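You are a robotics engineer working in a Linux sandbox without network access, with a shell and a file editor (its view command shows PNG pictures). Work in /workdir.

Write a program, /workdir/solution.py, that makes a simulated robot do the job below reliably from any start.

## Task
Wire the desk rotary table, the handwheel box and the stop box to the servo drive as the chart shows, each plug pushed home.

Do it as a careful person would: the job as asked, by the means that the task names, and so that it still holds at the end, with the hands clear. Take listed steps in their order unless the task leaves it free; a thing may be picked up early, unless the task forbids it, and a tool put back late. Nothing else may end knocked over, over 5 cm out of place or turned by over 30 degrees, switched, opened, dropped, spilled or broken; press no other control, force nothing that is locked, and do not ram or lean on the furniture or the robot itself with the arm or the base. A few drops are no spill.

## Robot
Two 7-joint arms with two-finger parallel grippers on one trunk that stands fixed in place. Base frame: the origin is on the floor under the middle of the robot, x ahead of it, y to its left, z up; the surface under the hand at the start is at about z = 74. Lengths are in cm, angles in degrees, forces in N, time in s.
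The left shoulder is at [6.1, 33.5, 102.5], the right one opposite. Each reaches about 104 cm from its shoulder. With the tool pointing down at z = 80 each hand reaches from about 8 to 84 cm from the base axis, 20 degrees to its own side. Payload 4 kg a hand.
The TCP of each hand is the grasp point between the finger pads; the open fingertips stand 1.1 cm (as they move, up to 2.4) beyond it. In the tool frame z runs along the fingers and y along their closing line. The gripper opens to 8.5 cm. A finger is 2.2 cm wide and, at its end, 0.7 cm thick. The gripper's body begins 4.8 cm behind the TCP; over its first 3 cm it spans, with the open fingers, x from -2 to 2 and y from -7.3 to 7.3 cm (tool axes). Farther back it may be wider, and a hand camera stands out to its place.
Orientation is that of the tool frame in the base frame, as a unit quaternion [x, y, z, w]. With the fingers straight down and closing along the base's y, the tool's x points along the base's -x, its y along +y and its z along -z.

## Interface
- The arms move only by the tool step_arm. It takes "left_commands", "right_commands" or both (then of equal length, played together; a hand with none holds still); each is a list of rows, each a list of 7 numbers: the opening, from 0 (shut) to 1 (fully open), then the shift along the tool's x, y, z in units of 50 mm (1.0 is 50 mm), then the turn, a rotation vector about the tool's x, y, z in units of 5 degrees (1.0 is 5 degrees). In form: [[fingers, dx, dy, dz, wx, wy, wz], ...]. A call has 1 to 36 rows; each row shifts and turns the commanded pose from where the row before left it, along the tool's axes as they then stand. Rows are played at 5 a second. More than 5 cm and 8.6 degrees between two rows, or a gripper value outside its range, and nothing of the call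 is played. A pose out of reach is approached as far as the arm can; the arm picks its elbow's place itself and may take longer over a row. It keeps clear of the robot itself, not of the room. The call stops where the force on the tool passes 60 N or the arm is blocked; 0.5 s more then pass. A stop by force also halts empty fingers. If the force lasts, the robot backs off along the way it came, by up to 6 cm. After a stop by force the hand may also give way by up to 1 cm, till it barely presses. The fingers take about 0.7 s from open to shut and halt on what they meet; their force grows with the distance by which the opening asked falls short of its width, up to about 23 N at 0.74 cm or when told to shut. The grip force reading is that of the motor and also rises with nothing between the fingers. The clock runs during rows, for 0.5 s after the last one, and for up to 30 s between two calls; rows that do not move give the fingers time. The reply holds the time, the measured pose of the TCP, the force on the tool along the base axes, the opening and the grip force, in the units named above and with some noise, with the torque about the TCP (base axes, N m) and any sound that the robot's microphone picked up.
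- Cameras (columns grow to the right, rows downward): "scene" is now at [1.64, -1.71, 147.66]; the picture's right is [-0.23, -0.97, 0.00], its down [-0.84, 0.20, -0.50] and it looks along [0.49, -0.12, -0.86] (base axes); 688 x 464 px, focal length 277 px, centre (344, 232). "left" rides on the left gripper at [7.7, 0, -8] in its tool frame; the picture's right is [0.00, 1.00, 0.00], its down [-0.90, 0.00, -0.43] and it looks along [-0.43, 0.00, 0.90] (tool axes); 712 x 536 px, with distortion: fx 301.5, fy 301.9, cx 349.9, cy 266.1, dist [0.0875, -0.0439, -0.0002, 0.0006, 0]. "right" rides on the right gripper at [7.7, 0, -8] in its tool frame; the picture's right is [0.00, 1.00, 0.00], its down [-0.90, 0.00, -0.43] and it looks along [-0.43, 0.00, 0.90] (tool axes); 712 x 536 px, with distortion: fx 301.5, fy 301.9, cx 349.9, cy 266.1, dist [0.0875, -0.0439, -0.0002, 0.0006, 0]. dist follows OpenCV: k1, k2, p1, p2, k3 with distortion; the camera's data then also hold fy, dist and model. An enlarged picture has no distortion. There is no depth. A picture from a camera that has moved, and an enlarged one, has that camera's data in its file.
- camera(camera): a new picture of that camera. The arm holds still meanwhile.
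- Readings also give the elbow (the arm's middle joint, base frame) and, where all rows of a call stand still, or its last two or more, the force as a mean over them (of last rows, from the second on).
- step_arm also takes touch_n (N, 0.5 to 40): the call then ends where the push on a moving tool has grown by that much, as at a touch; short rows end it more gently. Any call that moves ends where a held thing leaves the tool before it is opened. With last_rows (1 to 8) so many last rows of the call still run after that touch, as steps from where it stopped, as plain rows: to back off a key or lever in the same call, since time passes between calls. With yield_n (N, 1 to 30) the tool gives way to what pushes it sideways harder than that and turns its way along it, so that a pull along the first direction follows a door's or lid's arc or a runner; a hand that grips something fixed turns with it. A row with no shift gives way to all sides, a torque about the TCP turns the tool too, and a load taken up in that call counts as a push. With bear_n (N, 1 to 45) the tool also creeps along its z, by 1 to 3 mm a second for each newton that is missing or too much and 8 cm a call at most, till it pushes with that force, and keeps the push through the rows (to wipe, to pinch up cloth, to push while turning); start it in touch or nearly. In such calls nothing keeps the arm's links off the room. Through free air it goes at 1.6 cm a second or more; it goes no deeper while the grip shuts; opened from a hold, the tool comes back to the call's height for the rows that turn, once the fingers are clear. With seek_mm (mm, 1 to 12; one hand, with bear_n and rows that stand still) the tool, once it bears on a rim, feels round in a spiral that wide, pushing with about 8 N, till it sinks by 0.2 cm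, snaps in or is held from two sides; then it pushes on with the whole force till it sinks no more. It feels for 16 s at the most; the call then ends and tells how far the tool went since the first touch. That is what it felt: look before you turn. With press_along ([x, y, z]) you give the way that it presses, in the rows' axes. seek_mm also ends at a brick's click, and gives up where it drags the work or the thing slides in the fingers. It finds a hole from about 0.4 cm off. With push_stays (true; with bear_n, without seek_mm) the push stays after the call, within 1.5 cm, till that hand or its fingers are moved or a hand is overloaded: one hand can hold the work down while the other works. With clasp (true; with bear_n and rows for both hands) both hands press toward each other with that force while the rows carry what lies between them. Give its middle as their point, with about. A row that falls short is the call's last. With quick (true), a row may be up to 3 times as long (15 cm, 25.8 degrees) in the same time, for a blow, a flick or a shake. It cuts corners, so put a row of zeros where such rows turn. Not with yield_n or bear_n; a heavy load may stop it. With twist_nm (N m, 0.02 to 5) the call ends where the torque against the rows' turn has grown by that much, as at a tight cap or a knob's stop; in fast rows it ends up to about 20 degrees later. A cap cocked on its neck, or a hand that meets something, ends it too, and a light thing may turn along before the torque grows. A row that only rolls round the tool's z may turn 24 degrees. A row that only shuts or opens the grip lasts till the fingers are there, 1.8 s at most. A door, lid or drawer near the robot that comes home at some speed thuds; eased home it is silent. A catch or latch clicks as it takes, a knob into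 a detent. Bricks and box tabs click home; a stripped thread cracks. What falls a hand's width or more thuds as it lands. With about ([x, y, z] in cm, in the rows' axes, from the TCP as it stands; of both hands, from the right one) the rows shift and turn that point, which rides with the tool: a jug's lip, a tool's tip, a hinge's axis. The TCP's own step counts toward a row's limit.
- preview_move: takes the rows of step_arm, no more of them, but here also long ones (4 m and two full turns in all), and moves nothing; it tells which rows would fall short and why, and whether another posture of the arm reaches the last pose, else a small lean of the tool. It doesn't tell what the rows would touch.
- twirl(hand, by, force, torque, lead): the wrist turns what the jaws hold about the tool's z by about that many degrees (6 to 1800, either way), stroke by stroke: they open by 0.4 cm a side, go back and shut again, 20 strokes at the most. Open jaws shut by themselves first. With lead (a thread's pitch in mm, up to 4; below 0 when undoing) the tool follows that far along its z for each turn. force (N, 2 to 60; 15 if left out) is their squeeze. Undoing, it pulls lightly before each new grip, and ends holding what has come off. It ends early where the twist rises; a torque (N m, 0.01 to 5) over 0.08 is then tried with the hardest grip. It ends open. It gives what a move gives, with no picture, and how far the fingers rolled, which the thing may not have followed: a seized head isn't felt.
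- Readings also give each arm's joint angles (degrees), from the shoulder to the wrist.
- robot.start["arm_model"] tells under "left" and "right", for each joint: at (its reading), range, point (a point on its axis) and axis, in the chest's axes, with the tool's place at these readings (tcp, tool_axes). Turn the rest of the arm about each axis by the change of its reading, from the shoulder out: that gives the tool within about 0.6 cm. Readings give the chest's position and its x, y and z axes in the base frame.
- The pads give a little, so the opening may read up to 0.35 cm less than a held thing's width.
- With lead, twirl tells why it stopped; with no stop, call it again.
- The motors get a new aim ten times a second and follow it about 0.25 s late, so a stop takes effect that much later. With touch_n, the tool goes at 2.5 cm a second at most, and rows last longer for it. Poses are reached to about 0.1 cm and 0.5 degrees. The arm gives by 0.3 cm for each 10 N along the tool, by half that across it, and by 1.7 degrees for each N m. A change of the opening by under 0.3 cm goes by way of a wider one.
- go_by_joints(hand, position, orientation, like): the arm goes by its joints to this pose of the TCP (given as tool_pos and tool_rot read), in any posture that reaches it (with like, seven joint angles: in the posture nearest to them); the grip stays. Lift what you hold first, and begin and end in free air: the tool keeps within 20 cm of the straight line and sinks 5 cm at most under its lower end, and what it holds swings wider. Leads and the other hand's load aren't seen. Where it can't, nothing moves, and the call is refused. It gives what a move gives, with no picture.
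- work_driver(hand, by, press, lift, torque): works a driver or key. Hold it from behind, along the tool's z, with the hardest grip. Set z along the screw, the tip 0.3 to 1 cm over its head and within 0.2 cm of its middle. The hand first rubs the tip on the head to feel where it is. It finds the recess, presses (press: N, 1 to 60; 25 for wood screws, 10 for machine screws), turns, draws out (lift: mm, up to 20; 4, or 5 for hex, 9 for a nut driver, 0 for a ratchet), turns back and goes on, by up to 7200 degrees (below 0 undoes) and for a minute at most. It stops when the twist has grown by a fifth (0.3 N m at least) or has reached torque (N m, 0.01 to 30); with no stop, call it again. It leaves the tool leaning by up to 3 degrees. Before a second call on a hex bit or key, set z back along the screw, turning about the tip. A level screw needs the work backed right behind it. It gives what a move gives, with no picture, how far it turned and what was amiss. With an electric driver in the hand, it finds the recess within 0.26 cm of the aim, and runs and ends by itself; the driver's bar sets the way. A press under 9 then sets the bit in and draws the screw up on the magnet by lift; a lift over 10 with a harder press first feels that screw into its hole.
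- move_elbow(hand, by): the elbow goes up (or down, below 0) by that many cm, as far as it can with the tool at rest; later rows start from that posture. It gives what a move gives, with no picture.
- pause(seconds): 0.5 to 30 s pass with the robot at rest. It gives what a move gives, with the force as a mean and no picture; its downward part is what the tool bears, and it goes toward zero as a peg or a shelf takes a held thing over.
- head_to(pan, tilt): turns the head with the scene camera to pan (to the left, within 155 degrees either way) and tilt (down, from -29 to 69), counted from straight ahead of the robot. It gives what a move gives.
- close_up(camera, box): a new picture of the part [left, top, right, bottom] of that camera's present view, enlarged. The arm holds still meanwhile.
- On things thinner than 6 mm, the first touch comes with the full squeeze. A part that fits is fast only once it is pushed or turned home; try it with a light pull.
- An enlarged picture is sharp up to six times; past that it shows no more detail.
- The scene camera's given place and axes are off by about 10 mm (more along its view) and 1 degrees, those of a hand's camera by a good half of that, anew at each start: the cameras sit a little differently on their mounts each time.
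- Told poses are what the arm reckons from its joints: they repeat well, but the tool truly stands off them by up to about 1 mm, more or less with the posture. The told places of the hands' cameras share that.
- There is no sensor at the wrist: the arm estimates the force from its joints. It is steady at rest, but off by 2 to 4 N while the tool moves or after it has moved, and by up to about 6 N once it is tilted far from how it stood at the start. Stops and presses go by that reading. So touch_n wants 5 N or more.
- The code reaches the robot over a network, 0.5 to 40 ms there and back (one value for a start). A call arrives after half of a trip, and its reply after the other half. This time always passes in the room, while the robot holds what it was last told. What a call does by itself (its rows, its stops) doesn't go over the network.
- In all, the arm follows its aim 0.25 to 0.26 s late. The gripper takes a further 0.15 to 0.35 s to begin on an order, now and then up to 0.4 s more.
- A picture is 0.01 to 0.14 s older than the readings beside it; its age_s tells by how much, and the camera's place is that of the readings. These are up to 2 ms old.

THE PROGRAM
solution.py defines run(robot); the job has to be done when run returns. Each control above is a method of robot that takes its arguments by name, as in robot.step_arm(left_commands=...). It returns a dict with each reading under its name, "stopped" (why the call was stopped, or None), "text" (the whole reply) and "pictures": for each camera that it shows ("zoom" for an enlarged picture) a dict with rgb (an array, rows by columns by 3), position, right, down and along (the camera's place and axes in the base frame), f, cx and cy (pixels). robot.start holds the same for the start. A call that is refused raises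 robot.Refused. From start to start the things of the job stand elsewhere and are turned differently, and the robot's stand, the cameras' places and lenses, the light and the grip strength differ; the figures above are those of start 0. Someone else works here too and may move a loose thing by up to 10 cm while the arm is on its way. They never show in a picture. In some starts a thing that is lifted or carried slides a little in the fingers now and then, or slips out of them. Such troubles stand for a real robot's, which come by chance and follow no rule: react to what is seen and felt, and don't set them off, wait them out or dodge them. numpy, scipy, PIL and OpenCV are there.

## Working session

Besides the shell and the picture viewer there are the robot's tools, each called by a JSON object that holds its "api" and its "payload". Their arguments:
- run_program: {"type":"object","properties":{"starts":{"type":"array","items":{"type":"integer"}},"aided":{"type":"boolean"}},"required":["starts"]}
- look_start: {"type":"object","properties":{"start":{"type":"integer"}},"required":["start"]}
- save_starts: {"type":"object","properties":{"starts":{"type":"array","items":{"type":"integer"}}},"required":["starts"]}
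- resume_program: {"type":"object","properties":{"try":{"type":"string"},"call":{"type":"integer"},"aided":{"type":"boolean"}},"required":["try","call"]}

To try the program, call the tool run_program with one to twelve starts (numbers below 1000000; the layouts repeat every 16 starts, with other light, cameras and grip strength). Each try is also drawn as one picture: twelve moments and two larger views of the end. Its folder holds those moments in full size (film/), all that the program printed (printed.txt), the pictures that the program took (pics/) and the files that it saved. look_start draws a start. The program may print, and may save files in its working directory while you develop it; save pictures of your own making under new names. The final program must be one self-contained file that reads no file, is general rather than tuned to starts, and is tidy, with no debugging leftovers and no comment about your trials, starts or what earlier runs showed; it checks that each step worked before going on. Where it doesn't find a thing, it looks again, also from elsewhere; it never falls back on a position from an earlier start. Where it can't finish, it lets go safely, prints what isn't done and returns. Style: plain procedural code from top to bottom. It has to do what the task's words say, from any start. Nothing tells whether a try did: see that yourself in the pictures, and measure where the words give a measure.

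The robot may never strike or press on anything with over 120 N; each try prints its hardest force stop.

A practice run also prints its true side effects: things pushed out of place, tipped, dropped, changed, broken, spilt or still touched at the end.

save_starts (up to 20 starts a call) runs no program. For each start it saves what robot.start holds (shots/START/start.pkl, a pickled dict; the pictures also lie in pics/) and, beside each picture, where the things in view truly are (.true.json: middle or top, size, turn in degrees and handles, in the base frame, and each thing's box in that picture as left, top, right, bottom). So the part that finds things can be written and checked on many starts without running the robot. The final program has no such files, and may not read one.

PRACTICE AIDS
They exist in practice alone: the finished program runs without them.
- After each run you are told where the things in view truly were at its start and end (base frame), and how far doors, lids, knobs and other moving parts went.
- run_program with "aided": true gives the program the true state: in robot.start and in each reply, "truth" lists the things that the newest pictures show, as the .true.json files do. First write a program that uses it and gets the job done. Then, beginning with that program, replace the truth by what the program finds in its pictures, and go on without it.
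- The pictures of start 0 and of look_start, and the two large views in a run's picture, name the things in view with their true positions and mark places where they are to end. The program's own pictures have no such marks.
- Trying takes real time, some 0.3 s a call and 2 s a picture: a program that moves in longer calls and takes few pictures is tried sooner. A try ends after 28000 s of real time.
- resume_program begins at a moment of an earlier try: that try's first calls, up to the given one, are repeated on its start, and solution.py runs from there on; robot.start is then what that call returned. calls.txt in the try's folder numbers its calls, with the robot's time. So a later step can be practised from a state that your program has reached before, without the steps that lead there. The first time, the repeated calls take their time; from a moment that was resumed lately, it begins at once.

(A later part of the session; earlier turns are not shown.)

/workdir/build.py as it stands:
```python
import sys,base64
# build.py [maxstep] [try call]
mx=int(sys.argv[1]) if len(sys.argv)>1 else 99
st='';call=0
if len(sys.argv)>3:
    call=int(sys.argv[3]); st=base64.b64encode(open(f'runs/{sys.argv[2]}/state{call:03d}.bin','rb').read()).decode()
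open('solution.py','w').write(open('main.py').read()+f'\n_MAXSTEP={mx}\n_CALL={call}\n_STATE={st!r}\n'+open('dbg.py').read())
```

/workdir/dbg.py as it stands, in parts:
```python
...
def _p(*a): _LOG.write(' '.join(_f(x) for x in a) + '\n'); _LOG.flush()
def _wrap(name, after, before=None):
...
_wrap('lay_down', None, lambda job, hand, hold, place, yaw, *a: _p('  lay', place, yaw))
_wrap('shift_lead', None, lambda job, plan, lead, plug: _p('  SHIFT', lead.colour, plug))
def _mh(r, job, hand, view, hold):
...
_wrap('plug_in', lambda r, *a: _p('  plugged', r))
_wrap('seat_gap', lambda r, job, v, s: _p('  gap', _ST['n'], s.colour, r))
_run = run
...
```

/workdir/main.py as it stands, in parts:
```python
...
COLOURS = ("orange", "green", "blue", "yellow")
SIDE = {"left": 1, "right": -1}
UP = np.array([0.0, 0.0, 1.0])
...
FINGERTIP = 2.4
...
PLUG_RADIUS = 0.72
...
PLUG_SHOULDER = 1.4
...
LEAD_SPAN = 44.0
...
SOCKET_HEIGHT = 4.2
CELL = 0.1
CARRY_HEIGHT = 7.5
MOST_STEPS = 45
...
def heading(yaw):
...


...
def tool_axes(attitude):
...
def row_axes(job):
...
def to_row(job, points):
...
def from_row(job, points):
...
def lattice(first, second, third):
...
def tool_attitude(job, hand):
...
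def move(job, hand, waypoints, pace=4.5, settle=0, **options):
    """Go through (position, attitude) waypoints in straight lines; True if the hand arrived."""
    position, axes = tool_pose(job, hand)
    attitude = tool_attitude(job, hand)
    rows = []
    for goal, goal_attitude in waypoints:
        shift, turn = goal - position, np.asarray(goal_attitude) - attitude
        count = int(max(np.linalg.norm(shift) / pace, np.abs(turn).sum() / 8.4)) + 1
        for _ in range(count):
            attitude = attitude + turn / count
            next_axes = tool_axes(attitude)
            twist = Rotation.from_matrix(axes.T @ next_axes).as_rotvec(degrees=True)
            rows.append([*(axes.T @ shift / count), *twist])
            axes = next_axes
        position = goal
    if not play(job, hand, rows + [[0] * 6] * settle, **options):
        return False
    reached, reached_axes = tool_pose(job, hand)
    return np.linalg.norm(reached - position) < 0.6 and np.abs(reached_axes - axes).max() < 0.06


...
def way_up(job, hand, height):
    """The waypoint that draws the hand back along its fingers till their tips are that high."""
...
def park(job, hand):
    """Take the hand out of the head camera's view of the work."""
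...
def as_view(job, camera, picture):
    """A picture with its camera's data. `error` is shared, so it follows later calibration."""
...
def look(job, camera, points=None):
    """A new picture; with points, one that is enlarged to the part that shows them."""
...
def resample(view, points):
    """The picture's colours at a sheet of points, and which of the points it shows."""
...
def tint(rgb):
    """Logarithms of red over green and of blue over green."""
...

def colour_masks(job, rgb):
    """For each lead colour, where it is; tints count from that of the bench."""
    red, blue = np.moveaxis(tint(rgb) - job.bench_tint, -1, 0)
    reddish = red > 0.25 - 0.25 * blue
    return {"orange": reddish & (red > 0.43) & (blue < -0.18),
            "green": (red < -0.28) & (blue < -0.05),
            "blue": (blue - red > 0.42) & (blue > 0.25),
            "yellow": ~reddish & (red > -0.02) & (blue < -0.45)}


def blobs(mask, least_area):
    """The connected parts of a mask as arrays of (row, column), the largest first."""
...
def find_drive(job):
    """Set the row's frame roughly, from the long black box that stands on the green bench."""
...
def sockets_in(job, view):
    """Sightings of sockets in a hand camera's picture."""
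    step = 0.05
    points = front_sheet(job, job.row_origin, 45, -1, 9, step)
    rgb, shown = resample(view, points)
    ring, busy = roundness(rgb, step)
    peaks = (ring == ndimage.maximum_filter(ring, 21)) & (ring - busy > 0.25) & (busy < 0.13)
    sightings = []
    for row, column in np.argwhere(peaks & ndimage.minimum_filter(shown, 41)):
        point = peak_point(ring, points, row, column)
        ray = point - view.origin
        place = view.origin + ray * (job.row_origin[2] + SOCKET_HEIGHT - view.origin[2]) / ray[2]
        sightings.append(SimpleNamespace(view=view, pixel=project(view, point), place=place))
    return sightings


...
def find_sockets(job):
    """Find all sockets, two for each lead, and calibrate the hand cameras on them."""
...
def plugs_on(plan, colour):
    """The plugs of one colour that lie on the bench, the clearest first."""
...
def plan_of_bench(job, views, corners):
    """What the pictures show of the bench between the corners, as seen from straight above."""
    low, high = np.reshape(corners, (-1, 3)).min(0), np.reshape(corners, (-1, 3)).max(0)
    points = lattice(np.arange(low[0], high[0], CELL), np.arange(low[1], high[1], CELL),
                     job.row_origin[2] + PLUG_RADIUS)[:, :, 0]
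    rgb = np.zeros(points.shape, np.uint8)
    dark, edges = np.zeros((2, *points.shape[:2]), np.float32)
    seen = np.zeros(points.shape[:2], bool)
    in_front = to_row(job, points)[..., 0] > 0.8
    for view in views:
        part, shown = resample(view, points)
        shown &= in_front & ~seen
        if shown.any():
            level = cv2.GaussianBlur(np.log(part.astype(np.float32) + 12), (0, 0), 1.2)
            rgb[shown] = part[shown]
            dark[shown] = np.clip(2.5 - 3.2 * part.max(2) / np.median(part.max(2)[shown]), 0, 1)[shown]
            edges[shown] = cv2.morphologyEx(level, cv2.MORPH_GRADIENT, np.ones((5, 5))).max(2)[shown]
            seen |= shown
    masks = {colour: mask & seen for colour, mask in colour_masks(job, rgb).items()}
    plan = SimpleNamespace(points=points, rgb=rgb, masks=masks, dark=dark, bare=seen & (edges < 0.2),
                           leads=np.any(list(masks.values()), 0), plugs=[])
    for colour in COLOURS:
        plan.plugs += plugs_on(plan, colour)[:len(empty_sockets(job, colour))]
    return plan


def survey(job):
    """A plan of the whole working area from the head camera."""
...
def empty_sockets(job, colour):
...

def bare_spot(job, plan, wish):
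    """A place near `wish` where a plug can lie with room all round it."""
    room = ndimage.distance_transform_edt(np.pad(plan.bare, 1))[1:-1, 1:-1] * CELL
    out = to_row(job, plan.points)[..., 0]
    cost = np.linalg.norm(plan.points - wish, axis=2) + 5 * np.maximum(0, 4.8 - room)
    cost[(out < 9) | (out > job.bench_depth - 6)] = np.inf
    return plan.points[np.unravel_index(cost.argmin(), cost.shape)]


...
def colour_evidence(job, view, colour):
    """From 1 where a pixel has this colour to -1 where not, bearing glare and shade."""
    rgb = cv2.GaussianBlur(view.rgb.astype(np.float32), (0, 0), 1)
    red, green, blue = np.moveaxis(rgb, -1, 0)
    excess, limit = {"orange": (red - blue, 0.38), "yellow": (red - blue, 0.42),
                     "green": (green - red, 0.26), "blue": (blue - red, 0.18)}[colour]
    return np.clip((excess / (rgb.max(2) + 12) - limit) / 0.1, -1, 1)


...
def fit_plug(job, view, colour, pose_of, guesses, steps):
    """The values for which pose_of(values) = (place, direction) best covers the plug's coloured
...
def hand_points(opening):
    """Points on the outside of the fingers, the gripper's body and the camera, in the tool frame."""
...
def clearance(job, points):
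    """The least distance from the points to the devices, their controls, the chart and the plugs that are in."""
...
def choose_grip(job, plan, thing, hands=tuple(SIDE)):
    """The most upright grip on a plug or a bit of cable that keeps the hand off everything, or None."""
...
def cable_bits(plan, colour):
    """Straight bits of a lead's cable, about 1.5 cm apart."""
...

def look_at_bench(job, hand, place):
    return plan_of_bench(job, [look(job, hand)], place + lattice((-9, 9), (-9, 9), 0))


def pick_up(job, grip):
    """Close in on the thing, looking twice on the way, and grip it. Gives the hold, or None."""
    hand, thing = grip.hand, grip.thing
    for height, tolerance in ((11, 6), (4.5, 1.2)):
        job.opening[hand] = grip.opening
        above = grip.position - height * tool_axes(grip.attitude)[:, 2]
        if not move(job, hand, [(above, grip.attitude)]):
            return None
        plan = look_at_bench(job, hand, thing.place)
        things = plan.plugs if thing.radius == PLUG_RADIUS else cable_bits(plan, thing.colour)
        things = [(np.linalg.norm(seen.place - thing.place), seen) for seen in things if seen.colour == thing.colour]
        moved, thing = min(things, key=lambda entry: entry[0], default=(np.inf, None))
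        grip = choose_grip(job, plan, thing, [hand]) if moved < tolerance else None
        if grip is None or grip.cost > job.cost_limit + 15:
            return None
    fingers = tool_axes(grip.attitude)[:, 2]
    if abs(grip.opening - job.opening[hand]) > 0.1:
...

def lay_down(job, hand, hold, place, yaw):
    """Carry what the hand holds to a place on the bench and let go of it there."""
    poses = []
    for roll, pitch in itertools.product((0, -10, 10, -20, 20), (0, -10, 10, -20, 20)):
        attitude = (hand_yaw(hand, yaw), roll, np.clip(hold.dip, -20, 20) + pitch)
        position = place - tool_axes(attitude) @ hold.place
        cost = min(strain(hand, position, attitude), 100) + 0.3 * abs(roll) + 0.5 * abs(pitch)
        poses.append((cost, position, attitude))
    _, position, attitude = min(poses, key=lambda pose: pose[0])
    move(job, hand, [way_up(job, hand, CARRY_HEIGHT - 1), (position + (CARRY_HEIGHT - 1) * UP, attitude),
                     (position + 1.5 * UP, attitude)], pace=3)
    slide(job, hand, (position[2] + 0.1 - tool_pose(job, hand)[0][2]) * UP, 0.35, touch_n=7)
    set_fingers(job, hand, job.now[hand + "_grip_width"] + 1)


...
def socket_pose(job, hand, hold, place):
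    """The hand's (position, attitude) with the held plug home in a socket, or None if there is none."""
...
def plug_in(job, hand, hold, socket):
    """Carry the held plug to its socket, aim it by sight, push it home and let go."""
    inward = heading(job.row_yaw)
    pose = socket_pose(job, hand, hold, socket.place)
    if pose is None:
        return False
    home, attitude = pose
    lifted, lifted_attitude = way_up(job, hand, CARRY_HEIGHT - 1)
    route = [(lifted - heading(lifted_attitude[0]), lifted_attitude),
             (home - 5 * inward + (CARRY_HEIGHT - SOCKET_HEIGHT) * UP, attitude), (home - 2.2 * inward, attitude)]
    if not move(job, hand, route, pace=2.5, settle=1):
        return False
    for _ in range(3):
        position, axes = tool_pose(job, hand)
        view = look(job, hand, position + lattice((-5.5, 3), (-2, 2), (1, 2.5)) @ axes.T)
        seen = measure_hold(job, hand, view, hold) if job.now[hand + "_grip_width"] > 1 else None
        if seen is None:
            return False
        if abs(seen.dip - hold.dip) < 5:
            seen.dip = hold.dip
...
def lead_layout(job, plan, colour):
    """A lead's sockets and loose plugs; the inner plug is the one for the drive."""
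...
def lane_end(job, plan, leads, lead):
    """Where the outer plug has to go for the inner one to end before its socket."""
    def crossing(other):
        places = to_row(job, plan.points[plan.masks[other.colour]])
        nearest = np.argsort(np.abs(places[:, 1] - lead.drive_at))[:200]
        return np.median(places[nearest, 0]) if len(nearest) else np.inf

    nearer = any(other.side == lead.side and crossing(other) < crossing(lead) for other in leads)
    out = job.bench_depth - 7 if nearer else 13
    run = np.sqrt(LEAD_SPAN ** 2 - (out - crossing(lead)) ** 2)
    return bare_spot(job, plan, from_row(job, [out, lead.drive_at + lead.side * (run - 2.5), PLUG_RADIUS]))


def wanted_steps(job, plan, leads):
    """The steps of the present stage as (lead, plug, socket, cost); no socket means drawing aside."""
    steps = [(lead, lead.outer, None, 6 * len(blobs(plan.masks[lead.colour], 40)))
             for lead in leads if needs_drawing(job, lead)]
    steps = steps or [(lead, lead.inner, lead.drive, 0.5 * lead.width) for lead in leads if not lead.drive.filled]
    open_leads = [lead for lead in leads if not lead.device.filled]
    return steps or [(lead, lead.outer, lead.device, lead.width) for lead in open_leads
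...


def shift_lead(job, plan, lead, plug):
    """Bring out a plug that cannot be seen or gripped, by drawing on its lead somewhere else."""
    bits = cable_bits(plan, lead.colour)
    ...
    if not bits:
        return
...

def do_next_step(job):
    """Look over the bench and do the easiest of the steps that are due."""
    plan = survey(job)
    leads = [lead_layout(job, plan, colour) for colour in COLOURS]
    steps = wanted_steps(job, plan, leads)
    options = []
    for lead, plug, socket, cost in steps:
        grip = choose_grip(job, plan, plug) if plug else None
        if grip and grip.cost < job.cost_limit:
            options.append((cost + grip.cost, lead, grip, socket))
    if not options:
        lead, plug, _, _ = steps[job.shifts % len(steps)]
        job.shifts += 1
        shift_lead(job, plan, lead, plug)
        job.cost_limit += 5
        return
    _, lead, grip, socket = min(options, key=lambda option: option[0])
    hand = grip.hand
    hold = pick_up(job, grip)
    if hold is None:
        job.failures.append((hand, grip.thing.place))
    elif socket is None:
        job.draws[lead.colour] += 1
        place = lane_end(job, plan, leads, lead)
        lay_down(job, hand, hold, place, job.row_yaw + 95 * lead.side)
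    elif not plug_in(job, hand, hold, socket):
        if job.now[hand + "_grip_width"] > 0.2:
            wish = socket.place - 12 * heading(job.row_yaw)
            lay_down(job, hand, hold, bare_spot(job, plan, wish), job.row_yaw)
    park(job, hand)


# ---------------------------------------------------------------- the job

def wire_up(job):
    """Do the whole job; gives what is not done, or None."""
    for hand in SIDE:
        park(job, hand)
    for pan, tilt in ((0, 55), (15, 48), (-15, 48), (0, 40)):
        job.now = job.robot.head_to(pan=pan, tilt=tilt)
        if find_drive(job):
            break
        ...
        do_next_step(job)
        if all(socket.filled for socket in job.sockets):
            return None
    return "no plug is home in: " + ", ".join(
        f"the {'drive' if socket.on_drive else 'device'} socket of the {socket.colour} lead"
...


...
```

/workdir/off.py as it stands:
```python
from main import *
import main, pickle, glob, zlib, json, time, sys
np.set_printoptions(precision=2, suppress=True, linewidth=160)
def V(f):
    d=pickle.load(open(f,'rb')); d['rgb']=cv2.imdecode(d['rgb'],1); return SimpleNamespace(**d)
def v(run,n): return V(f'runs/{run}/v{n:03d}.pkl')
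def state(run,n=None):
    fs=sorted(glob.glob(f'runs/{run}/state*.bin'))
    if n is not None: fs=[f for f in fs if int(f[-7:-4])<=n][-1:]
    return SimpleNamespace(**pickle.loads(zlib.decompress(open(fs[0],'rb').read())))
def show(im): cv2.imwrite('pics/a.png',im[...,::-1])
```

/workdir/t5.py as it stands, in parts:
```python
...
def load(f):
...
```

View /workdir/pics/a.png

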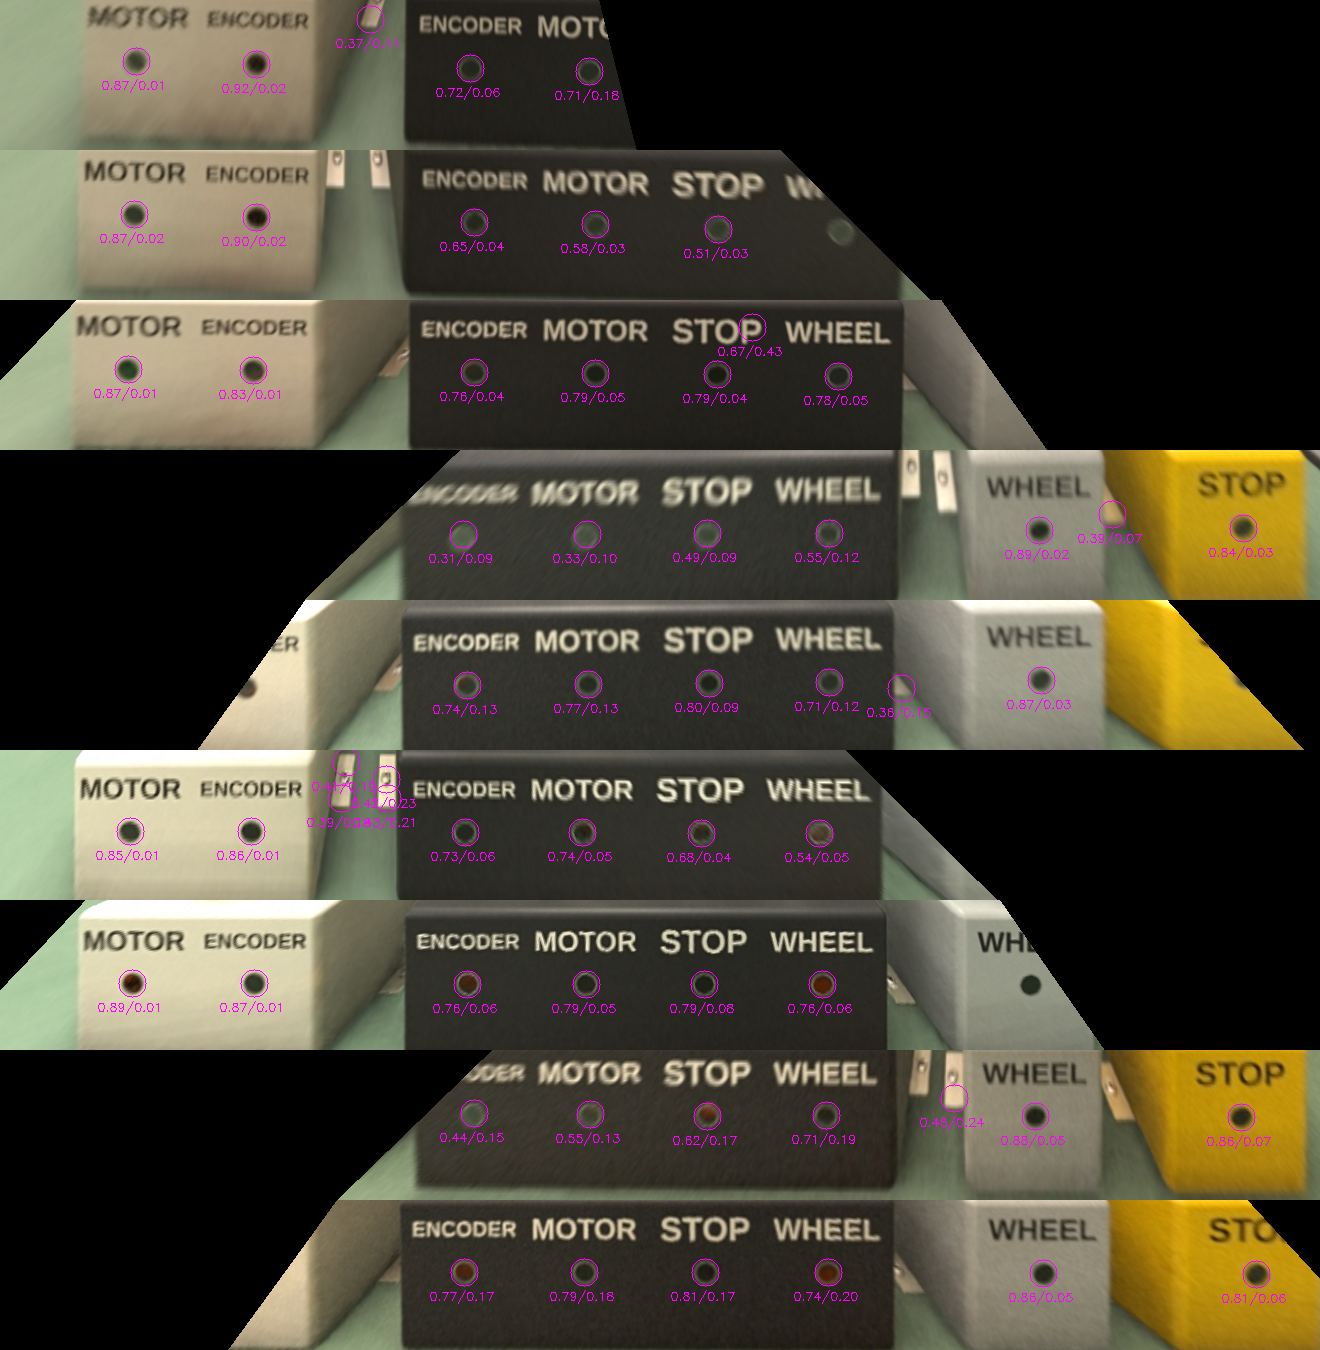

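View /workdir/pics/b.png

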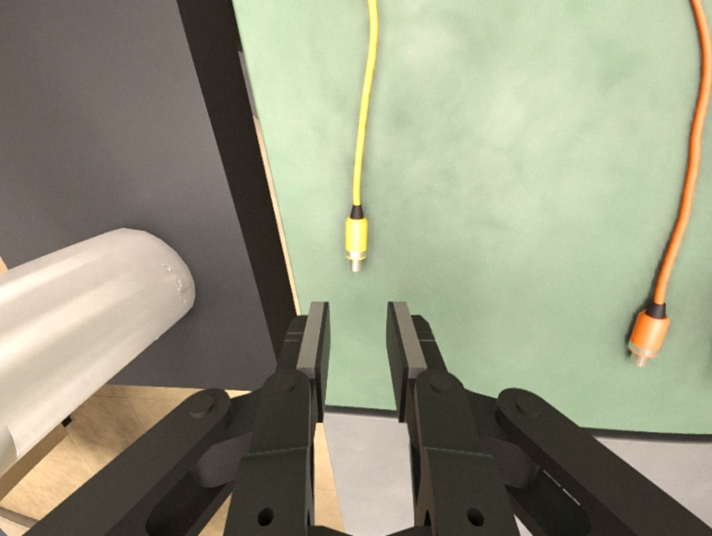

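```bash
cd /workdir && python3 - <<'EOF'
from off import *
job=state('008_start11')
for run,org in (('008_start0',[49.0,-11.5,74]),('008_start5',[64,-6.4,74]),('008_start11',[49,-6.4,74])):
    job.row_origin=np.array(org); job.row_yaw=0
    T={}
    for f in sorted(glob.glob(f'runs/{run}/v*.pkl')):
        u=V(f); pts=from_row(job,lattice(np.arange(2,28,.3),np.arange(-35,35,.3),0)[:,:,0]); rgb,sh=resample(u,pts); sh&=rgb.max(2)>90
        if sh.sum()>500: T.setdefault(u.camera,[]).append([*np.median(tint(rgb)[sh],0),np.median(rgb[sh][:,1])])
    for c in T: print(run,c,len(T[c]),np.min(T[c],0),np.max(T[c],0))
ims=[]
for s in range(16):
    st=pickle.load(open(f'shots/{s}/start.pkl','rb'))
    for h in ('left','right'):
        job.now=st; u=as_view(job,h,st['pictures'][h]); u.error=np.zeros(6)
        tr=json.load(open(f'shots/{s}/pics/000_{h}.true.json'))
        tr=tr if isinstance(tr,list) else tr['things']
        for t in tr:
            if t['name'].endswith('plug'):
                pts=np.array(t['centre'])+lattice(np.arange(-2.5,2.5,.1),np.arange(-3.5,3.5,.1),0)[:,:,0]; rgb,sh=resample(u,pts)
                if sh.all(): ims.append((t['name'],rgb))
ims.sort(key=lambda e:e[0]); ims=[i for _,i in ims]; print(len(ims))
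while len(ims)%18: ims.append(ims[0]*0)
show(np.vstack([np.hstack(ims[i:i+18]) for i in range(0,len(ims),18)]))
EOF
```

```text
008_start0 scene 1 [ -0.11  -0.16 166.  ] [ -0.11  -0.16 166.  ]
008_start0 left 15 [ -0.07  -0.2  145.  ] [ -0.07  -0.2  177.  ]
008_start0 right 15 [ -0.11  -0.2  168.  ] [ -0.1   -0.19 201.  ]
008_start5 scene 1 [ -0.13  -0.22 149.  ] [ -0.13  -0.22 149.  ]
008_start5 left 15 [ -0.14  -0.22 158.  ] [ -0.13  -0.21 189.  ]
008_start5 right 15 [ -0.08  -0.26 140.  ] [ -0.07  -0.23 174.  ]
008_start11 scene 92 [ -0.1   -0.16 170.  ] [ -0.09  -0.16 187.  ]
008_start11 left 27 [ -0.09  -0.17 210.  ] [ -0.06  -0.15 252.  ]
008_start11 right 41 [ -0.08  -0.18 190.  ] [ -0.07  -0.16 229.  ]
158
```

View /workdir/pics/a.png

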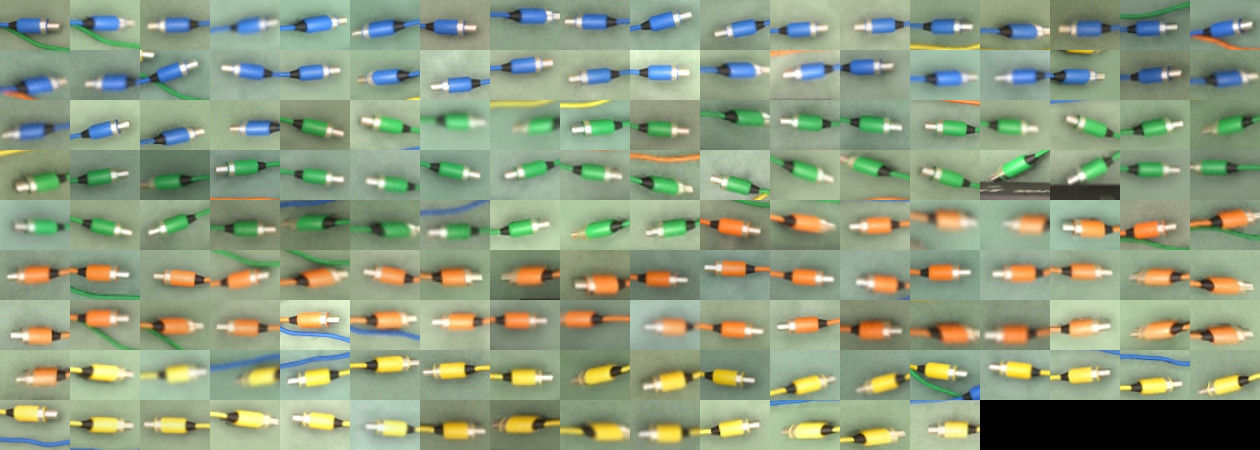

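```bash
cd /workdir && cp main.py main_v1.py && cat > ed.py <<'EOF'
import re
class E:
    def __init__(s,f='main.py'): s.f=f; s.t=open(f).read()
    def rep(s,a,b):
        assert s.t.count(a)==1,(s.t.count(a),a); s.t=s.t.replace(a,b)
    def fn(s,name,new):
        m=re.search(r'^def '+name+r'\(.*?(?=^\n\n(?:def |# ---)|\Z)',s.t,re.S|re.M); assert m,name
        s.t=s.t[:m.start()]+(new.strip('\n')+'\n' if new else '')+s.t[m.end()+(0 if new else 2):]
    def save(s): open(s.f,'w').write(s.t)
EOF
python3 - <<'EOF'
from ed import E
e=E()
e.rep("(ring - busy > 0.25) & (busy < 0.13)","(ring - busy > 0.4) & (busy < 0.3)")
e.fn('colour_masks','''
def glare(rgb):
    """From 0 to 1, how near each pixel is to being overexposed."""
    return np.clip((rgb.max(-1) - 238.0) / 14, 0, 1)


def colour_masks(job, rgb):
    """For each lead colour, where it is; tints count from that of the bench, and double in glare."""
    red, blue = np.moveaxis(tint(rgb) - job.bench_tint, -1, 0)
    reddish = red > 0.25 - 0.25 * blue
    red, blue = (1 + glare(rgb)) * [red, blue]
    return {"orange": reddish & (red > 0.43) & (blue < -0.18),
            "green": (red < -0.28) & (blue < -0.05),
            "blue": (blue - red > 0.42) & (blue > 0.25),
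            "yellow": ~reddish & (red > -0.02) & (blue < -0.45)}
''')
e.rep('''    masks = {colour: mask & seen for colour, mask in colour_masks(job, rgb).items()}
''','''    masks = {colour: seen & (mask | (ndimage.binary_closing(mask, np.ones((9, 9))) & (glare(rgb) > 0)))
             for colour, mask in colour_masks(job, rgb).items()}
''')
e.rep("np.clip((excess / (rgb.max(2) + 12) - limit) / 0.1, -1, 1)","np.clip(((1 + glare(rgb)) * excess / (rgb.max(2) + 12) - limit) / 0.1, -1, 1)")
e.rep("plugs_on(plan, colour)[:len(empty_sockets(job, colour))]","plugs_on(plan, colour)[:2 - len(anchors(job, colour))]")
e.fn('empty_sockets','''
def anchors(job, colour):
    """The places of the sockets that hold this lead."""
    return [socket.place for socket in job.sockets if socket.colour == colour and socket.filled]
''')
e.fn('bare_spot','''
def bare_spot(job, plan, colour, wish):
    """A place near `wish` where a plug of this lead can lie with room all round it."""
    own = ndimage.maximum_filter(plan.masks[colour], 17) & ~ndimage.maximum_filter(plan.leads & ~plan.masks[colour], 3)
    room = ndimage.distance_transform_edt(np.pad(plan.bare | own, 1))[1:-1, 1:-1] * CELL
    out = to_row(job, plan.points)[..., 0]
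    cost = np.linalg.norm(plan.points - wish, axis=2) + 5 * np.maximum(0, 4.5 - room)
    cost[(out < 9) | (out > job.bench_depth - 6)] = np.inf
    for anchor in anchors(job, colour):
        cost[np.linalg.norm(plan.points - anchor, axis=2) > LEAD_SPAN - 4] = np.inf
    return plan.points[np.unravel_index(cost.argmin(), cost.shape)]
''')
e.rep('''def look_at_bench(job, hand, place):''','''def route_to(job, hand, goal, attitude, height):
    """Waypoints to a pose with the fingertips that high on the way, swinging out from the devices if need be."""
    start, start_attitude = way_up(job, hand, height)
    end = goal + max(0.0, height + FINGERTIP - to_row(job, goal)[2]) * UP
    body = hand_points(max(job.opening[hand], job.now[hand + "_grip_width"]))
    for least_out in (-20, 4, 6, 8, 10, 12):
        first, last = (place - max(0.0, least_out - to_row(job, place)[0]) * heading(job.row_yaw)
                       for place in (start, end))
        swept = [place + body @ tool_axes(turned).T for place, turned in
                 zip(np.linspace(first, last, 25), np.linspace(start_attitude, attitude, 25))]
        if clearance(job, np.vstack(swept)) > 0.6:
            break
    return [(start, start_attitude), (first, start_attitude), (last, attitude), (goal, attitude)]


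def look_at_bench(job, hand, place):''')
e.rep('''        if not move(job, hand, [(above, grip.attitude)]):
            return None
        plan =''','''        route = route_to(job, hand, above, grip.attitude, 0) if height > CARRY_HEIGHT else [(above, grip.attitude)]
        if not move(job, hand, route):
            return None
        plan =''')
e.rep("def lay_down(job, hand, hold, place, yaw):","def lay_down(job, hand, hold, place, yaw, height=CARRY_HEIGHT):")
e.rep('''    move(job, hand, [way_up(job, hand, CARRY_HEIGHT - 1), (position + (CARRY_HEIGHT - 1) * UP, attitude),
                     (position + 1.5 * UP, attitude)], pace=3)
''','''    move(job, hand, route_to(job, hand, position + 1.2 * UP, attitude, height), pace=2.5)
''')
e.rep("CARRY_HEIGHT = 7.5","CARRY_HEIGHT = 6.5\nDRAW_HEIGHT = 2.4")
e.rep('''    lifted, lifted_attitude = way_up(job, hand, CARRY_HEIGHT - 1)
    route = [(lifted - heading(lifted_attitude[0]), lifted_attitude),
             (home - 5 * inward + (CARRY_HEIGHT - SOCKET_HEIGHT) * UP, attitude), (home - 2.2 * inward, attitude)]
    if not move(job, hand, route, pace=2.5, settle=1):
''','''    route = route_to(job, hand, home - 4 * inward + 1.5 * UP, attitude, CARRY_HEIGHT)
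    if not move(job, hand, route + [(home - 2.2 * inward, attitude)], pace=2.5, settle=1):
''')
e.rep('''    pose = socket_pose(job, hand, hold, socket.place)
    if pose is None:
''','''    pose = socket_pose(job, hand, hold, socket.place)
    if pose is None or hold.place[2] > FINGERTIP - 0.12:
''')
e.rep('''        count = int(max(np.linalg.norm(shift) / pace, np.abs(turn).sum() / 8.4)) + 1
''','''        count = int(np.ceil(max(np.linalg.norm(shift) / pace, np.abs(turn).sum() / 8.4)))
''')
e.rep("return bare_spot(job, plan, from_row(job, [out, lead.drive_at + lead.side * (run - 2.5), PLUG_RADIUS]))",
      "wish = from_row(job, [out, lead.drive_at + lead.side * (run - 1), PLUG_RADIUS])\n    return bare_spot(job, plan, lead.colour, wish)")
e.rep("run = np.sqrt(LEAD_SPAN ** 2 - (out - crossing(lead)) ** 2)","run = np.sqrt(LEAD_SPAN ** 2 - (0.7 * (out - crossing(lead))) ** 2)")
e.rep("6 * len(blobs(plan.masks[lead.colour], 40)))","8 * len(blobs(plan.masks[lead.colour], 40)) + 30 * job.draws[lead.colour])")
e.fn('shift_lead','''
def free_plug(job, plan, lead, plug):
    """Bring out a plug that cannot be seen or gripped, by taking hold of its lead somewhere else."""
    bits = cable_bits(plan, lead.colour)
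    others = [other for other in (lead.inner, lead.outer) if other is not None and other is not plug]
    fixed = anchors(job, lead.colour)
    if not bits:
        return
    known = (fixed + [other.place for other in others] + [bits[0].place])[0]
    end = plug.place if plug else max(bits, key=lambda bit: np.linalg.norm(bit.place - known)).place
    options = []
    for thing in bits + others:
        apart = np.linalg.norm(thing.place - end)
        on_bench = to_row(job, thing.place)[0] < job.bench_depth - 1
        if apart > 4 and on_bench and all(np.linalg.norm(thing.place - anchor) > 13 for anchor in fixed):
            grip = choose_grip(job, plan, thing)
            if grip and grip.cost < job.cost_limit:
                options.append((grip.cost + 1.5 * apart, apart, grip))
    if not options:
        return
    _, apart, grip = min(options, key=lambda option: option[0])
    start = grip.thing.place
    pull = (start - end) / apart * np.clip(apart - 6, 0, 7)
    goal = start + bare_spot(job, plan, lead.colour, end + pull) - end
    goal = from_row(job, np.clip(to_row(job, goal), [8, -50, 0], [job.bench_depth - 5, 52, grip.thing.radius]))
    hold = pick_up(job, grip)
    if hold:
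        lay_down(job, grip.hand, hold, goal, tool_attitude(job, grip.hand)[0], 5)
    else:
        job.failures.append((grip.hand, start))
    park(job, grip.hand)


def usual_hold(colour):
    return SimpleNamespace(colour=colour, place=np.array([-0.35, 0, FINGERTIP - PLUG_RADIUS]), dip=0)


def hands_for(job, socket):
    """The hands that can bring a plug to this socket."""
    return [hand for hand in SIDE if socket is None or socket_pose(job, hand, usual_hold(socket.colour), socket.place)]
''')
e.fn('do_next_step','''
def do_next_step(job):
    """Look over the bench and do the easiest of the steps that are due."""
    plan = survey(job)
    leads = [lead_layout(job, plan, colour) for colour in COLOURS]
    steps = wanted_steps(job, plan, leads)
    options = []
    for lead, plug, socket, cost in steps:
        grip = choose_grip(job, plan, plug, hands_for(job, socket)) if plug else None
        if grip and grip.cost < job.cost_limit:
            options.append((cost + grip.cost, lead, grip, socket))
    if not options:
        lead, plug, _, _ = steps[job.shifts % len(steps)]
        job.shifts += 1
        free_plug(job, plan, lead, plug)
        job.cost_limit += 5
        return
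    _, lead, grip, socket = min(options, key=lambda option: option[0])
    hand = grip.hand
    hold = pick_up(job, grip)
    if hold is None:
        job.failures.append((hand, grip.thing.place))
    elif socket is None:
        job.draws[lead.colour] += 1
        height = CARRY_HEIGHT if any(other.filled for other in job.sockets) else DRAW_HEIGHT
        lay_down(job, hand, hold, lane_end(job, plan, leads, lead), job.row_yaw + 95 * lead.side, height)
    elif not plug_in(job, hand, hold, socket) and job.now[hand + "_grip_width"] > 0.2:
        wish = socket.place - 12 * heading(job.row_yaw)
        lay_down(job, hand, hold, bare_spot(job, plan, lead.colour, wish), job.row_yaw + 30 * SIDE[hand])
    park(job, hand)


# ---------------------------------------------------------------- checking the plugs

def seat_gap(job, socket):
    """How far the plug in this socket is from home, or None if the socket is empty."""
    inward = heading(job.row_yaw)
    view = look(job, "scene", socket.place + lattice((-8, 4), (-6, 6), 0))
    values, share = fit_plug(job, view, socket.colour,
                             lambda shift: (socket.place + [shift[0] + PLUG_SHOULDER, shift[1], 0] @ row_axes(job), inward),
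                             [(gap, 0) for gap in (0, 0.4, 0.8)], (0.15, 0.1))
    job.dbg = (values, share)
    return values[0] if share > 0.6 and values[0] < 1.3 and abs(values[1]) < 0.5 else None


def check_plugs(job):
    """Look at every plug that was put in."""
    for socket in job.sockets:
        if socket.filled:
            seat_gap(job, socket)
''')
e.rep('''        if all(socket.filled for socket in job.sockets):
            return None''','''        if all(socket.filled for socket in job.sockets):
            check_plugs(job)
            return None''')
e.save()
d=E('dbg.py')
d.rep("_wrap('shift_lead'","_wrap('free_plug'")
d.rep("lambda r, job, v, s: _p('  gap', _ST['n'], s.colour, r))","lambda r, job, s: _p('  gap', _ST['n'], s.colour, r, getattr(job,'dbg','')))")
d.save()
EOF
python3 - <<'EOF'
from off import *
job=state('008_start11')
for n,p in ((45,[25.4,-30,74.7]),(32,[33.6,31.6,74.7]),(55,[46,-24,74.7]),(118,[25.4,-30,74.7])):
    plan=plan_of_bench(job,[v('008_start11',n)],np.array(p)+lattice((-9,9),(-9,9),0)); print([(q.colour,q.place,q.yaw,round(q.score,2)) for q in plan.plugs])
for run in ('008_start0','008_start5','008_start11'):
    main.look=lambda job,c,p=None: v(run,4)
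    for c in job.camera_error: job.camera_error[c][:]=0
    find_drive(job)
    def vf(job,hand,shift):
        o=[v(run,n) for n in ((6,8,10,12,14) if hand=='left' else (17,19,21,23,25))]
        for u in o: u.error=job.camera_error[hand]
        return o if shift==0 else []
    main.view_fronts=vf
    print(run,find_sockets(job),np.array([s.place for s in job.sockets]).T)
EOF
python3 build.py 22
```

```text
[('yellow', array([ 25.41, -30.09,  74.66]), np.int64(-96), np.float32(1.38))]
[('green', array([33.6 , 31.69, 74.66]), np.int64(104), np.float32(1.47))]
[('blue', array([ 46.19, -24.34,  74.66]), np.int64(-78), np.float32(1.35))]
[('yellow', array([ 25.46, -29.75,  74.66]), np.int64(-96), np.float32(1.27))]
008_start0 True [[ 48.92  48.94  48.97  48.98  49.04  49.04  49.07  49.09]
 [ 15.17   8.96  -1.98  -7.99 -14.01 -20.03 -30.54 -40.78]
 [ 78.3   78.29  78.29  78.29  78.3   78.32  78.3   78.29]]
008_start5 True [[ 64.03  64.02  64.01  63.99  63.95  63.96  63.92  63.9 ]
 [ 20.13  13.92   3.02  -2.97  -8.98 -14.96 -25.44 -35.61]
 [ 78.17  78.18  78.18  78.19  78.2   78.19  78.19  78.19]]
008_start11 True [[ 49.01  49.    48.99  48.98  48.95  48.94  48.91  48.89]
 [ 20.11  13.89   2.95  -3.05  -9.04 -15.05 -25.53 -35.74]
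 [ 78.14  78.15  78.14  78.15  78.18  78.16  78.16  78.16]]
```

{"api": "run_program", "payload": {"starts": [0,2,5,11,14], "aided": true}}

```text
start 0: the program ran to its end; ended at 463 s after 342 calls; force stops 0; side effects: none; picture: runs/009_start0/film.png
truly, at the start (base frame, cm): orange lead middle [43.0, -11.6, 74.3]; orange plug middle [46.2, 10.4, 74.7], turned -9.0 degrees; orange plug middle [41.6, -33.7, 74.7], turned 1.0 degrees; green lead middle [40.3, -1.5, 74.3]; green plug middle [45.2, 20.2, 74.7], turned -13.0 degrees; green plug middle [35.7, -23.2, 74.7], turned -13.0 degrees; blue lead middle [39.1, -18.7, 74.3]; blue plug middle [39.8, 3.5, 74.7], turned 77.0 degrees; blue plug middle [38.9, -40.9, 74.7], turned 2.0 degrees; yellow lead middle [27.9, -21.8, 74.3]; yellow plug middle [29.9, 0.4, 74.7], turned -5.0 degrees; yellow plug middle [26.1, -43.9, 74.7], turned -5.0 degrees; wiring chart middle [70.5, -7.4, 91.4], turned -80.0 degrees; motor cover middle [49.0, 46.5, 75.0], turned -70.0 degrees
truly, at the end (base frame, cm): orange lead middle [25.6, 8.3, 74.3]; orange plug middle [30.4, 27.5, 74.8], turned 152.0 degrees; orange plug middle [36.3, -7.3, 74.7], turned 62.0 degrees; green lead middle [25.5, -6.2, 3.1]; green plug middle [14.5, -15.5, 5.5], turned -79.0 degrees; blue lead middle [33.3, -32.5, 74.3]; blue plug middle [30.2, -10.5, 74.8], turned 9.0 degrees; blue plug middle [35.3, -54.7, 74.7], turned -85.0 degrees; yellow lead middle [27.7, -34.7, 74.3]; yellow plug middle [28.7, -12.5, 74.8], turned 179.0 degrees; yellow plug middle [26.3, -56.8, 74.8], turned -5.0 degrees; magnet rotor middle [31.5, 50.0, 76.1], turned -90.0 degrees; motor cover middle [49.0, 46.5, 75.0], turned -70.0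 degrees; motor stator middle [42.5, 71.0, 77.6], turned -90.0 degrees; new disc middle [39.5, -76.0, 76.2], turned -90.0 degrees; disc carrier middle [39.5, -76.0, 75.1], turned -90.0 degrees
cut

start 2: the program ran to its end; ended at 504 s after 355 calls; force stops 0; side effects: none; picture: runs/009_start2/film.png
truly, at the start (base frame, cm): orange lead middle [48.3, -10.9, 74.4]; orange plug middle [46.8, 11.2, 74.8], turned 96.0 degrees; orange plug middle [49.0, -33.1, 74.7], turned 2.0 degrees; green lead middle [47.2, 0.4, 74.3]; green plug middle [49.2, 22.5, 74.7], turned -5.0 degrees; green plug middle [45.4, -21.7, 74.7], turned -6.0 degrees; blue lead middle [37.4, -12.4, 74.3]; blue plug middle [38.2, 9.7, 74.7], turned -2.0 degrees; blue plug middle [37.0, -34.6, 74.7], turned -2.0 degrees; yellow lead middle [30.0, -16.2, 74.3]; yellow plug middle [29.1, 6.0, 74.7], turned 2.0 degrees; yellow plug middle [31.2, -38.4, 74.7], turned 2.0 degrees; wiring chart middle [73.6, 1.5, 91.4], turned -85.0 degrees
truly, at the end (base frame, cm): orange lead middle [36.8, 9.9, 74.3]; orange plug middle [45.8, 27.5, 74.8], turned 130.0 degrees; orange plug middle [44.7, -6.9, 74.8], turned 62.0 degrees; green lead middle [35.7, 14.4, 75.5]; green plug middle [24.3, 32.9, 74.7], turned -179.0 degrees; green plug middle [52.7, 3.0, 78.2], turned 91.0 degrees; blue lead middle [41.6, -29.9, 75.3]; blue plug middle [52.7, -14.9, 78.2], turned 21.0 degrees; blue plug middle [40.3, -51.5, 74.8], turned 6.0 degrees; yellow lead middle [30.8, -30.8, 74.3]; yellow plug middle [29.7, -8.6, 74.8], turned -176.0 degrees; yellow plug middle [30.6, -53.0, 74.7], turned -5.0 degrees; magnet rotor middle [36.5, 55.0, 76.1], turned -90.0 degrees; new disc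 middle [44.5, -71.0, 76.2], turned -90.0 degrees; motor cover middle [54.0, 51.5, 75.0], turned -70.0 degrees; disc carrier middle [44.5, -71.0, 75.1], turned -90.0 degrees
cut

start 5: the program ran to its end; ended at 496 s after 352 calls; force stops 0; side effects: none; picture: runs/009_start5/film.png
truly, at the start (base frame, cm): orange lead middle [60.9, 5.1, 74.3]; orange plug middle [60.6, 27.3, 74.7], turned 1.0 degrees; orange plug middle [61.4, -17.1, 74.7], turned 1.0 degrees; green lead middle [52.9, 6.9, 74.3]; green plug middle [49.9, 28.7, 74.7], turned 10.0 degrees; green plug middle [57.0, -14.9, 74.7], turned 11.0 degrees; blue lead middle [46.7, -16.2, 74.3]; blue plug middle [46.5, 6.0, 74.7], turned 1.0 degrees; blue plug middle [47.2, -38.4, 74.7], turned 1.0 degrees; yellow lead middle [50.4, -2.7, 74.3]; yellow plug middle [48.0, 19.2, 74.7], turned 0.0 degrees; yellow plug middle [55.4, -24.2, 74.7], turned 11.0 degrees
truly, at the end (base frame, cm): orange lead middle [55.0, 17.5, 74.3]; orange plug middle [51.0, 39.3, 74.7], turned 6.0 degrees; orange plug middle [60.2, -4.1, 74.8], turned -167.0 degrees; green lead middle [48.4, 16.7, 75.3]; green plug middle [41.5, 37.3, 74.8], turned -170.0 degrees; green plug middle [62.7, 3.0, 78.2], turned -37.0 degrees; blue lead middle [42.3, -35.5, 74.3]; blue plug middle [45.5, -13.5, 74.8], turned 175.0 degrees; blue plug middle [39.8, -57.5, 74.7], turned -6.0 degrees; yellow lead middle [40.5, -20.7, 74.5]; yellow plug middle [51.5, -9.7, 74.7], turned 78.0 degrees; yellow plug middle [46.2, -39.5, 74.8], turned 28.0 degrees; magnet rotor middle [46.5, 55.0, 76.1], turned -90.0 degrees; new disc middle [54.5, -71.0, 76.2], turned -90.0 degrees; cracked disc middle [44.5, -79.0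, 74.8], turned -90.0 degrees; disc carrier middle [54.5, -71.0, 75.1], turned -90.0 degrees
cut

start 11: the program ran to its end; ended at 476 s after 340 calls; force stops 0; side effects: none; picture: runs/009_start11/film.png
truly, at the start (base frame, cm): orange lead middle [43.3, -15.7, 74.3]; orange plug middle [43.1, 6.4, 74.8], turned 89.0 degrees; orange plug middle [44.5, -37.7, 74.7], turned 1.0 degrees; green lead middle [38.6, 10.4, 74.5]; green plug middle [33.6, 31.6, 74.7], turned 16.0 degrees; green plug middle [47.5, -9.6, 74.8], turned 114.0 degrees; blue lead middle [44.5, -2.3, 74.4]; blue plug middle [44.8, 19.7, 74.7], turned 1.0 degrees; blue plug middle [46.1, -24.3, 74.7], turned 7.0 degrees; yellow lead middle [28.1, -7.9, 74.3]; yellow plug middle [30.9, 14.1, 74.7], turned -8.0 degrees; yellow plug middle [25.4, -30.0, 74.7], turned -8.0 degrees; wiring chart middle [69.2, -6.3, 91.4], turned -92.0 degrees
truly, at the end (base frame, cm): orange lead middle [30.7, 11.3, 74.3]; orange plug middle [34.3, 32.6, 74.8], turned -11.0 degrees; orange plug middle [36.8, -7.4, 74.7], turned 55.0 degrees; green lead middle [32.8, 15.8, 75.4]; green plug middle [26.4, 36.2, 74.8], turned -171.0 degrees; green plug middle [47.7, 3.0, 78.2], turned -16.0 degrees; blue lead middle [36.5, -30.0, 75.2]; blue plug middle [47.7, -15.0, 78.2], turned 120.0 degrees; blue plug middle [35.3, -51.5, 74.8], turned 7.0 degrees; yellow lead middle [27.6, -30.8, 74.3]; yellow plug middle [28.8, -8.7, 74.8], turned 178.0 degrees; yellow plug middle [26.0, -53.0, 74.7], turned -6.0 degrees; magnet rotor middle [31.5, 55.0, 76.1], turned -90.0 degrees; motor cover middle [49.0, 51.5, 75.0], turned -70.0 degrees; new disc middle [39.5, -71.0, 76.2], turned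 -90.0 degrees; disc carrier middle [39.5, -71.0, 75.1], turned -90.0 degrees
cut

start 14: the program ran to its end; ended at 505 s after 352 calls; force stops 0; side effects: none; picture: runs/009_start14/film.png
truly, at the start (base frame, cm): orange lead middle [59.6, 3.3, 74.3]; orange plug middle [59.5, 25.5, 74.7], turned 0.0 degrees; orange plug middle [60.0, -18.9, 74.7], turned 0.0 degrees; green lead middle [50.1, 9.8, 74.3]; green plug middle [50.0, 32.0, 74.7], turned 0.0 degrees; green plug middle [50.5, -12.4, 74.7], turned 0.0 degrees; blue lead middle [47.7, -5.8, 74.3]; blue plug middle [45.4, 16.3, 74.7], turned 6.0 degrees; blue plug middle [50.3, -27.9, 74.7], turned 6.0 degrees; yellow lead middle [55.7, 12.4, 74.3]; yellow plug middle [55.6, 34.6, 74.7], turned 0.0 degrees; yellow plug middle [56.0, -9.8, 74.7], turned 0.0 degrees
truly, at the end (base frame, cm): orange lead middle [53.9, 27.4, 74.3]; orange plug middle [50.8, 49.4, 74.8], turned 5.0 degrees; orange plug middle [57.6, 5.5, 74.8], turned -170.0 degrees; green lead middle [44.1, 33.4, 74.3]; green plug middle [40.8, 55.3, 74.7], turned 6.0 degrees; green plug middle [48.2, 11.6, 74.8], turned 10.0 degrees; blue lead middle [48.4, -18.1, 75.4]; blue plug middle [62.7, -5.0, 78.2], turned 160.0 degrees; blue plug middle [42.2, -38.8, 74.8], turned -9.0 degrees; yellow lead middle [42.8, -13.2, 74.3]; yellow plug middle [53.7, -0.8, 74.8], turned 97.0 degrees; yellow plug middle [50.4, -30.1, 74.8], turned 39.0 degrees; magnet rotor middle [46.5, 65.0, 76.1], turned -90.0 degrees; cracked disc middle [44.5, -69.0, 74.8], turned -90.0 degrees; new disc middle [54.5, -61.0, 76.2], turned -90.0 degrees; disc carrier middle [54.5, -61.0, 75.1], turned -90.0 degrees
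cut
```

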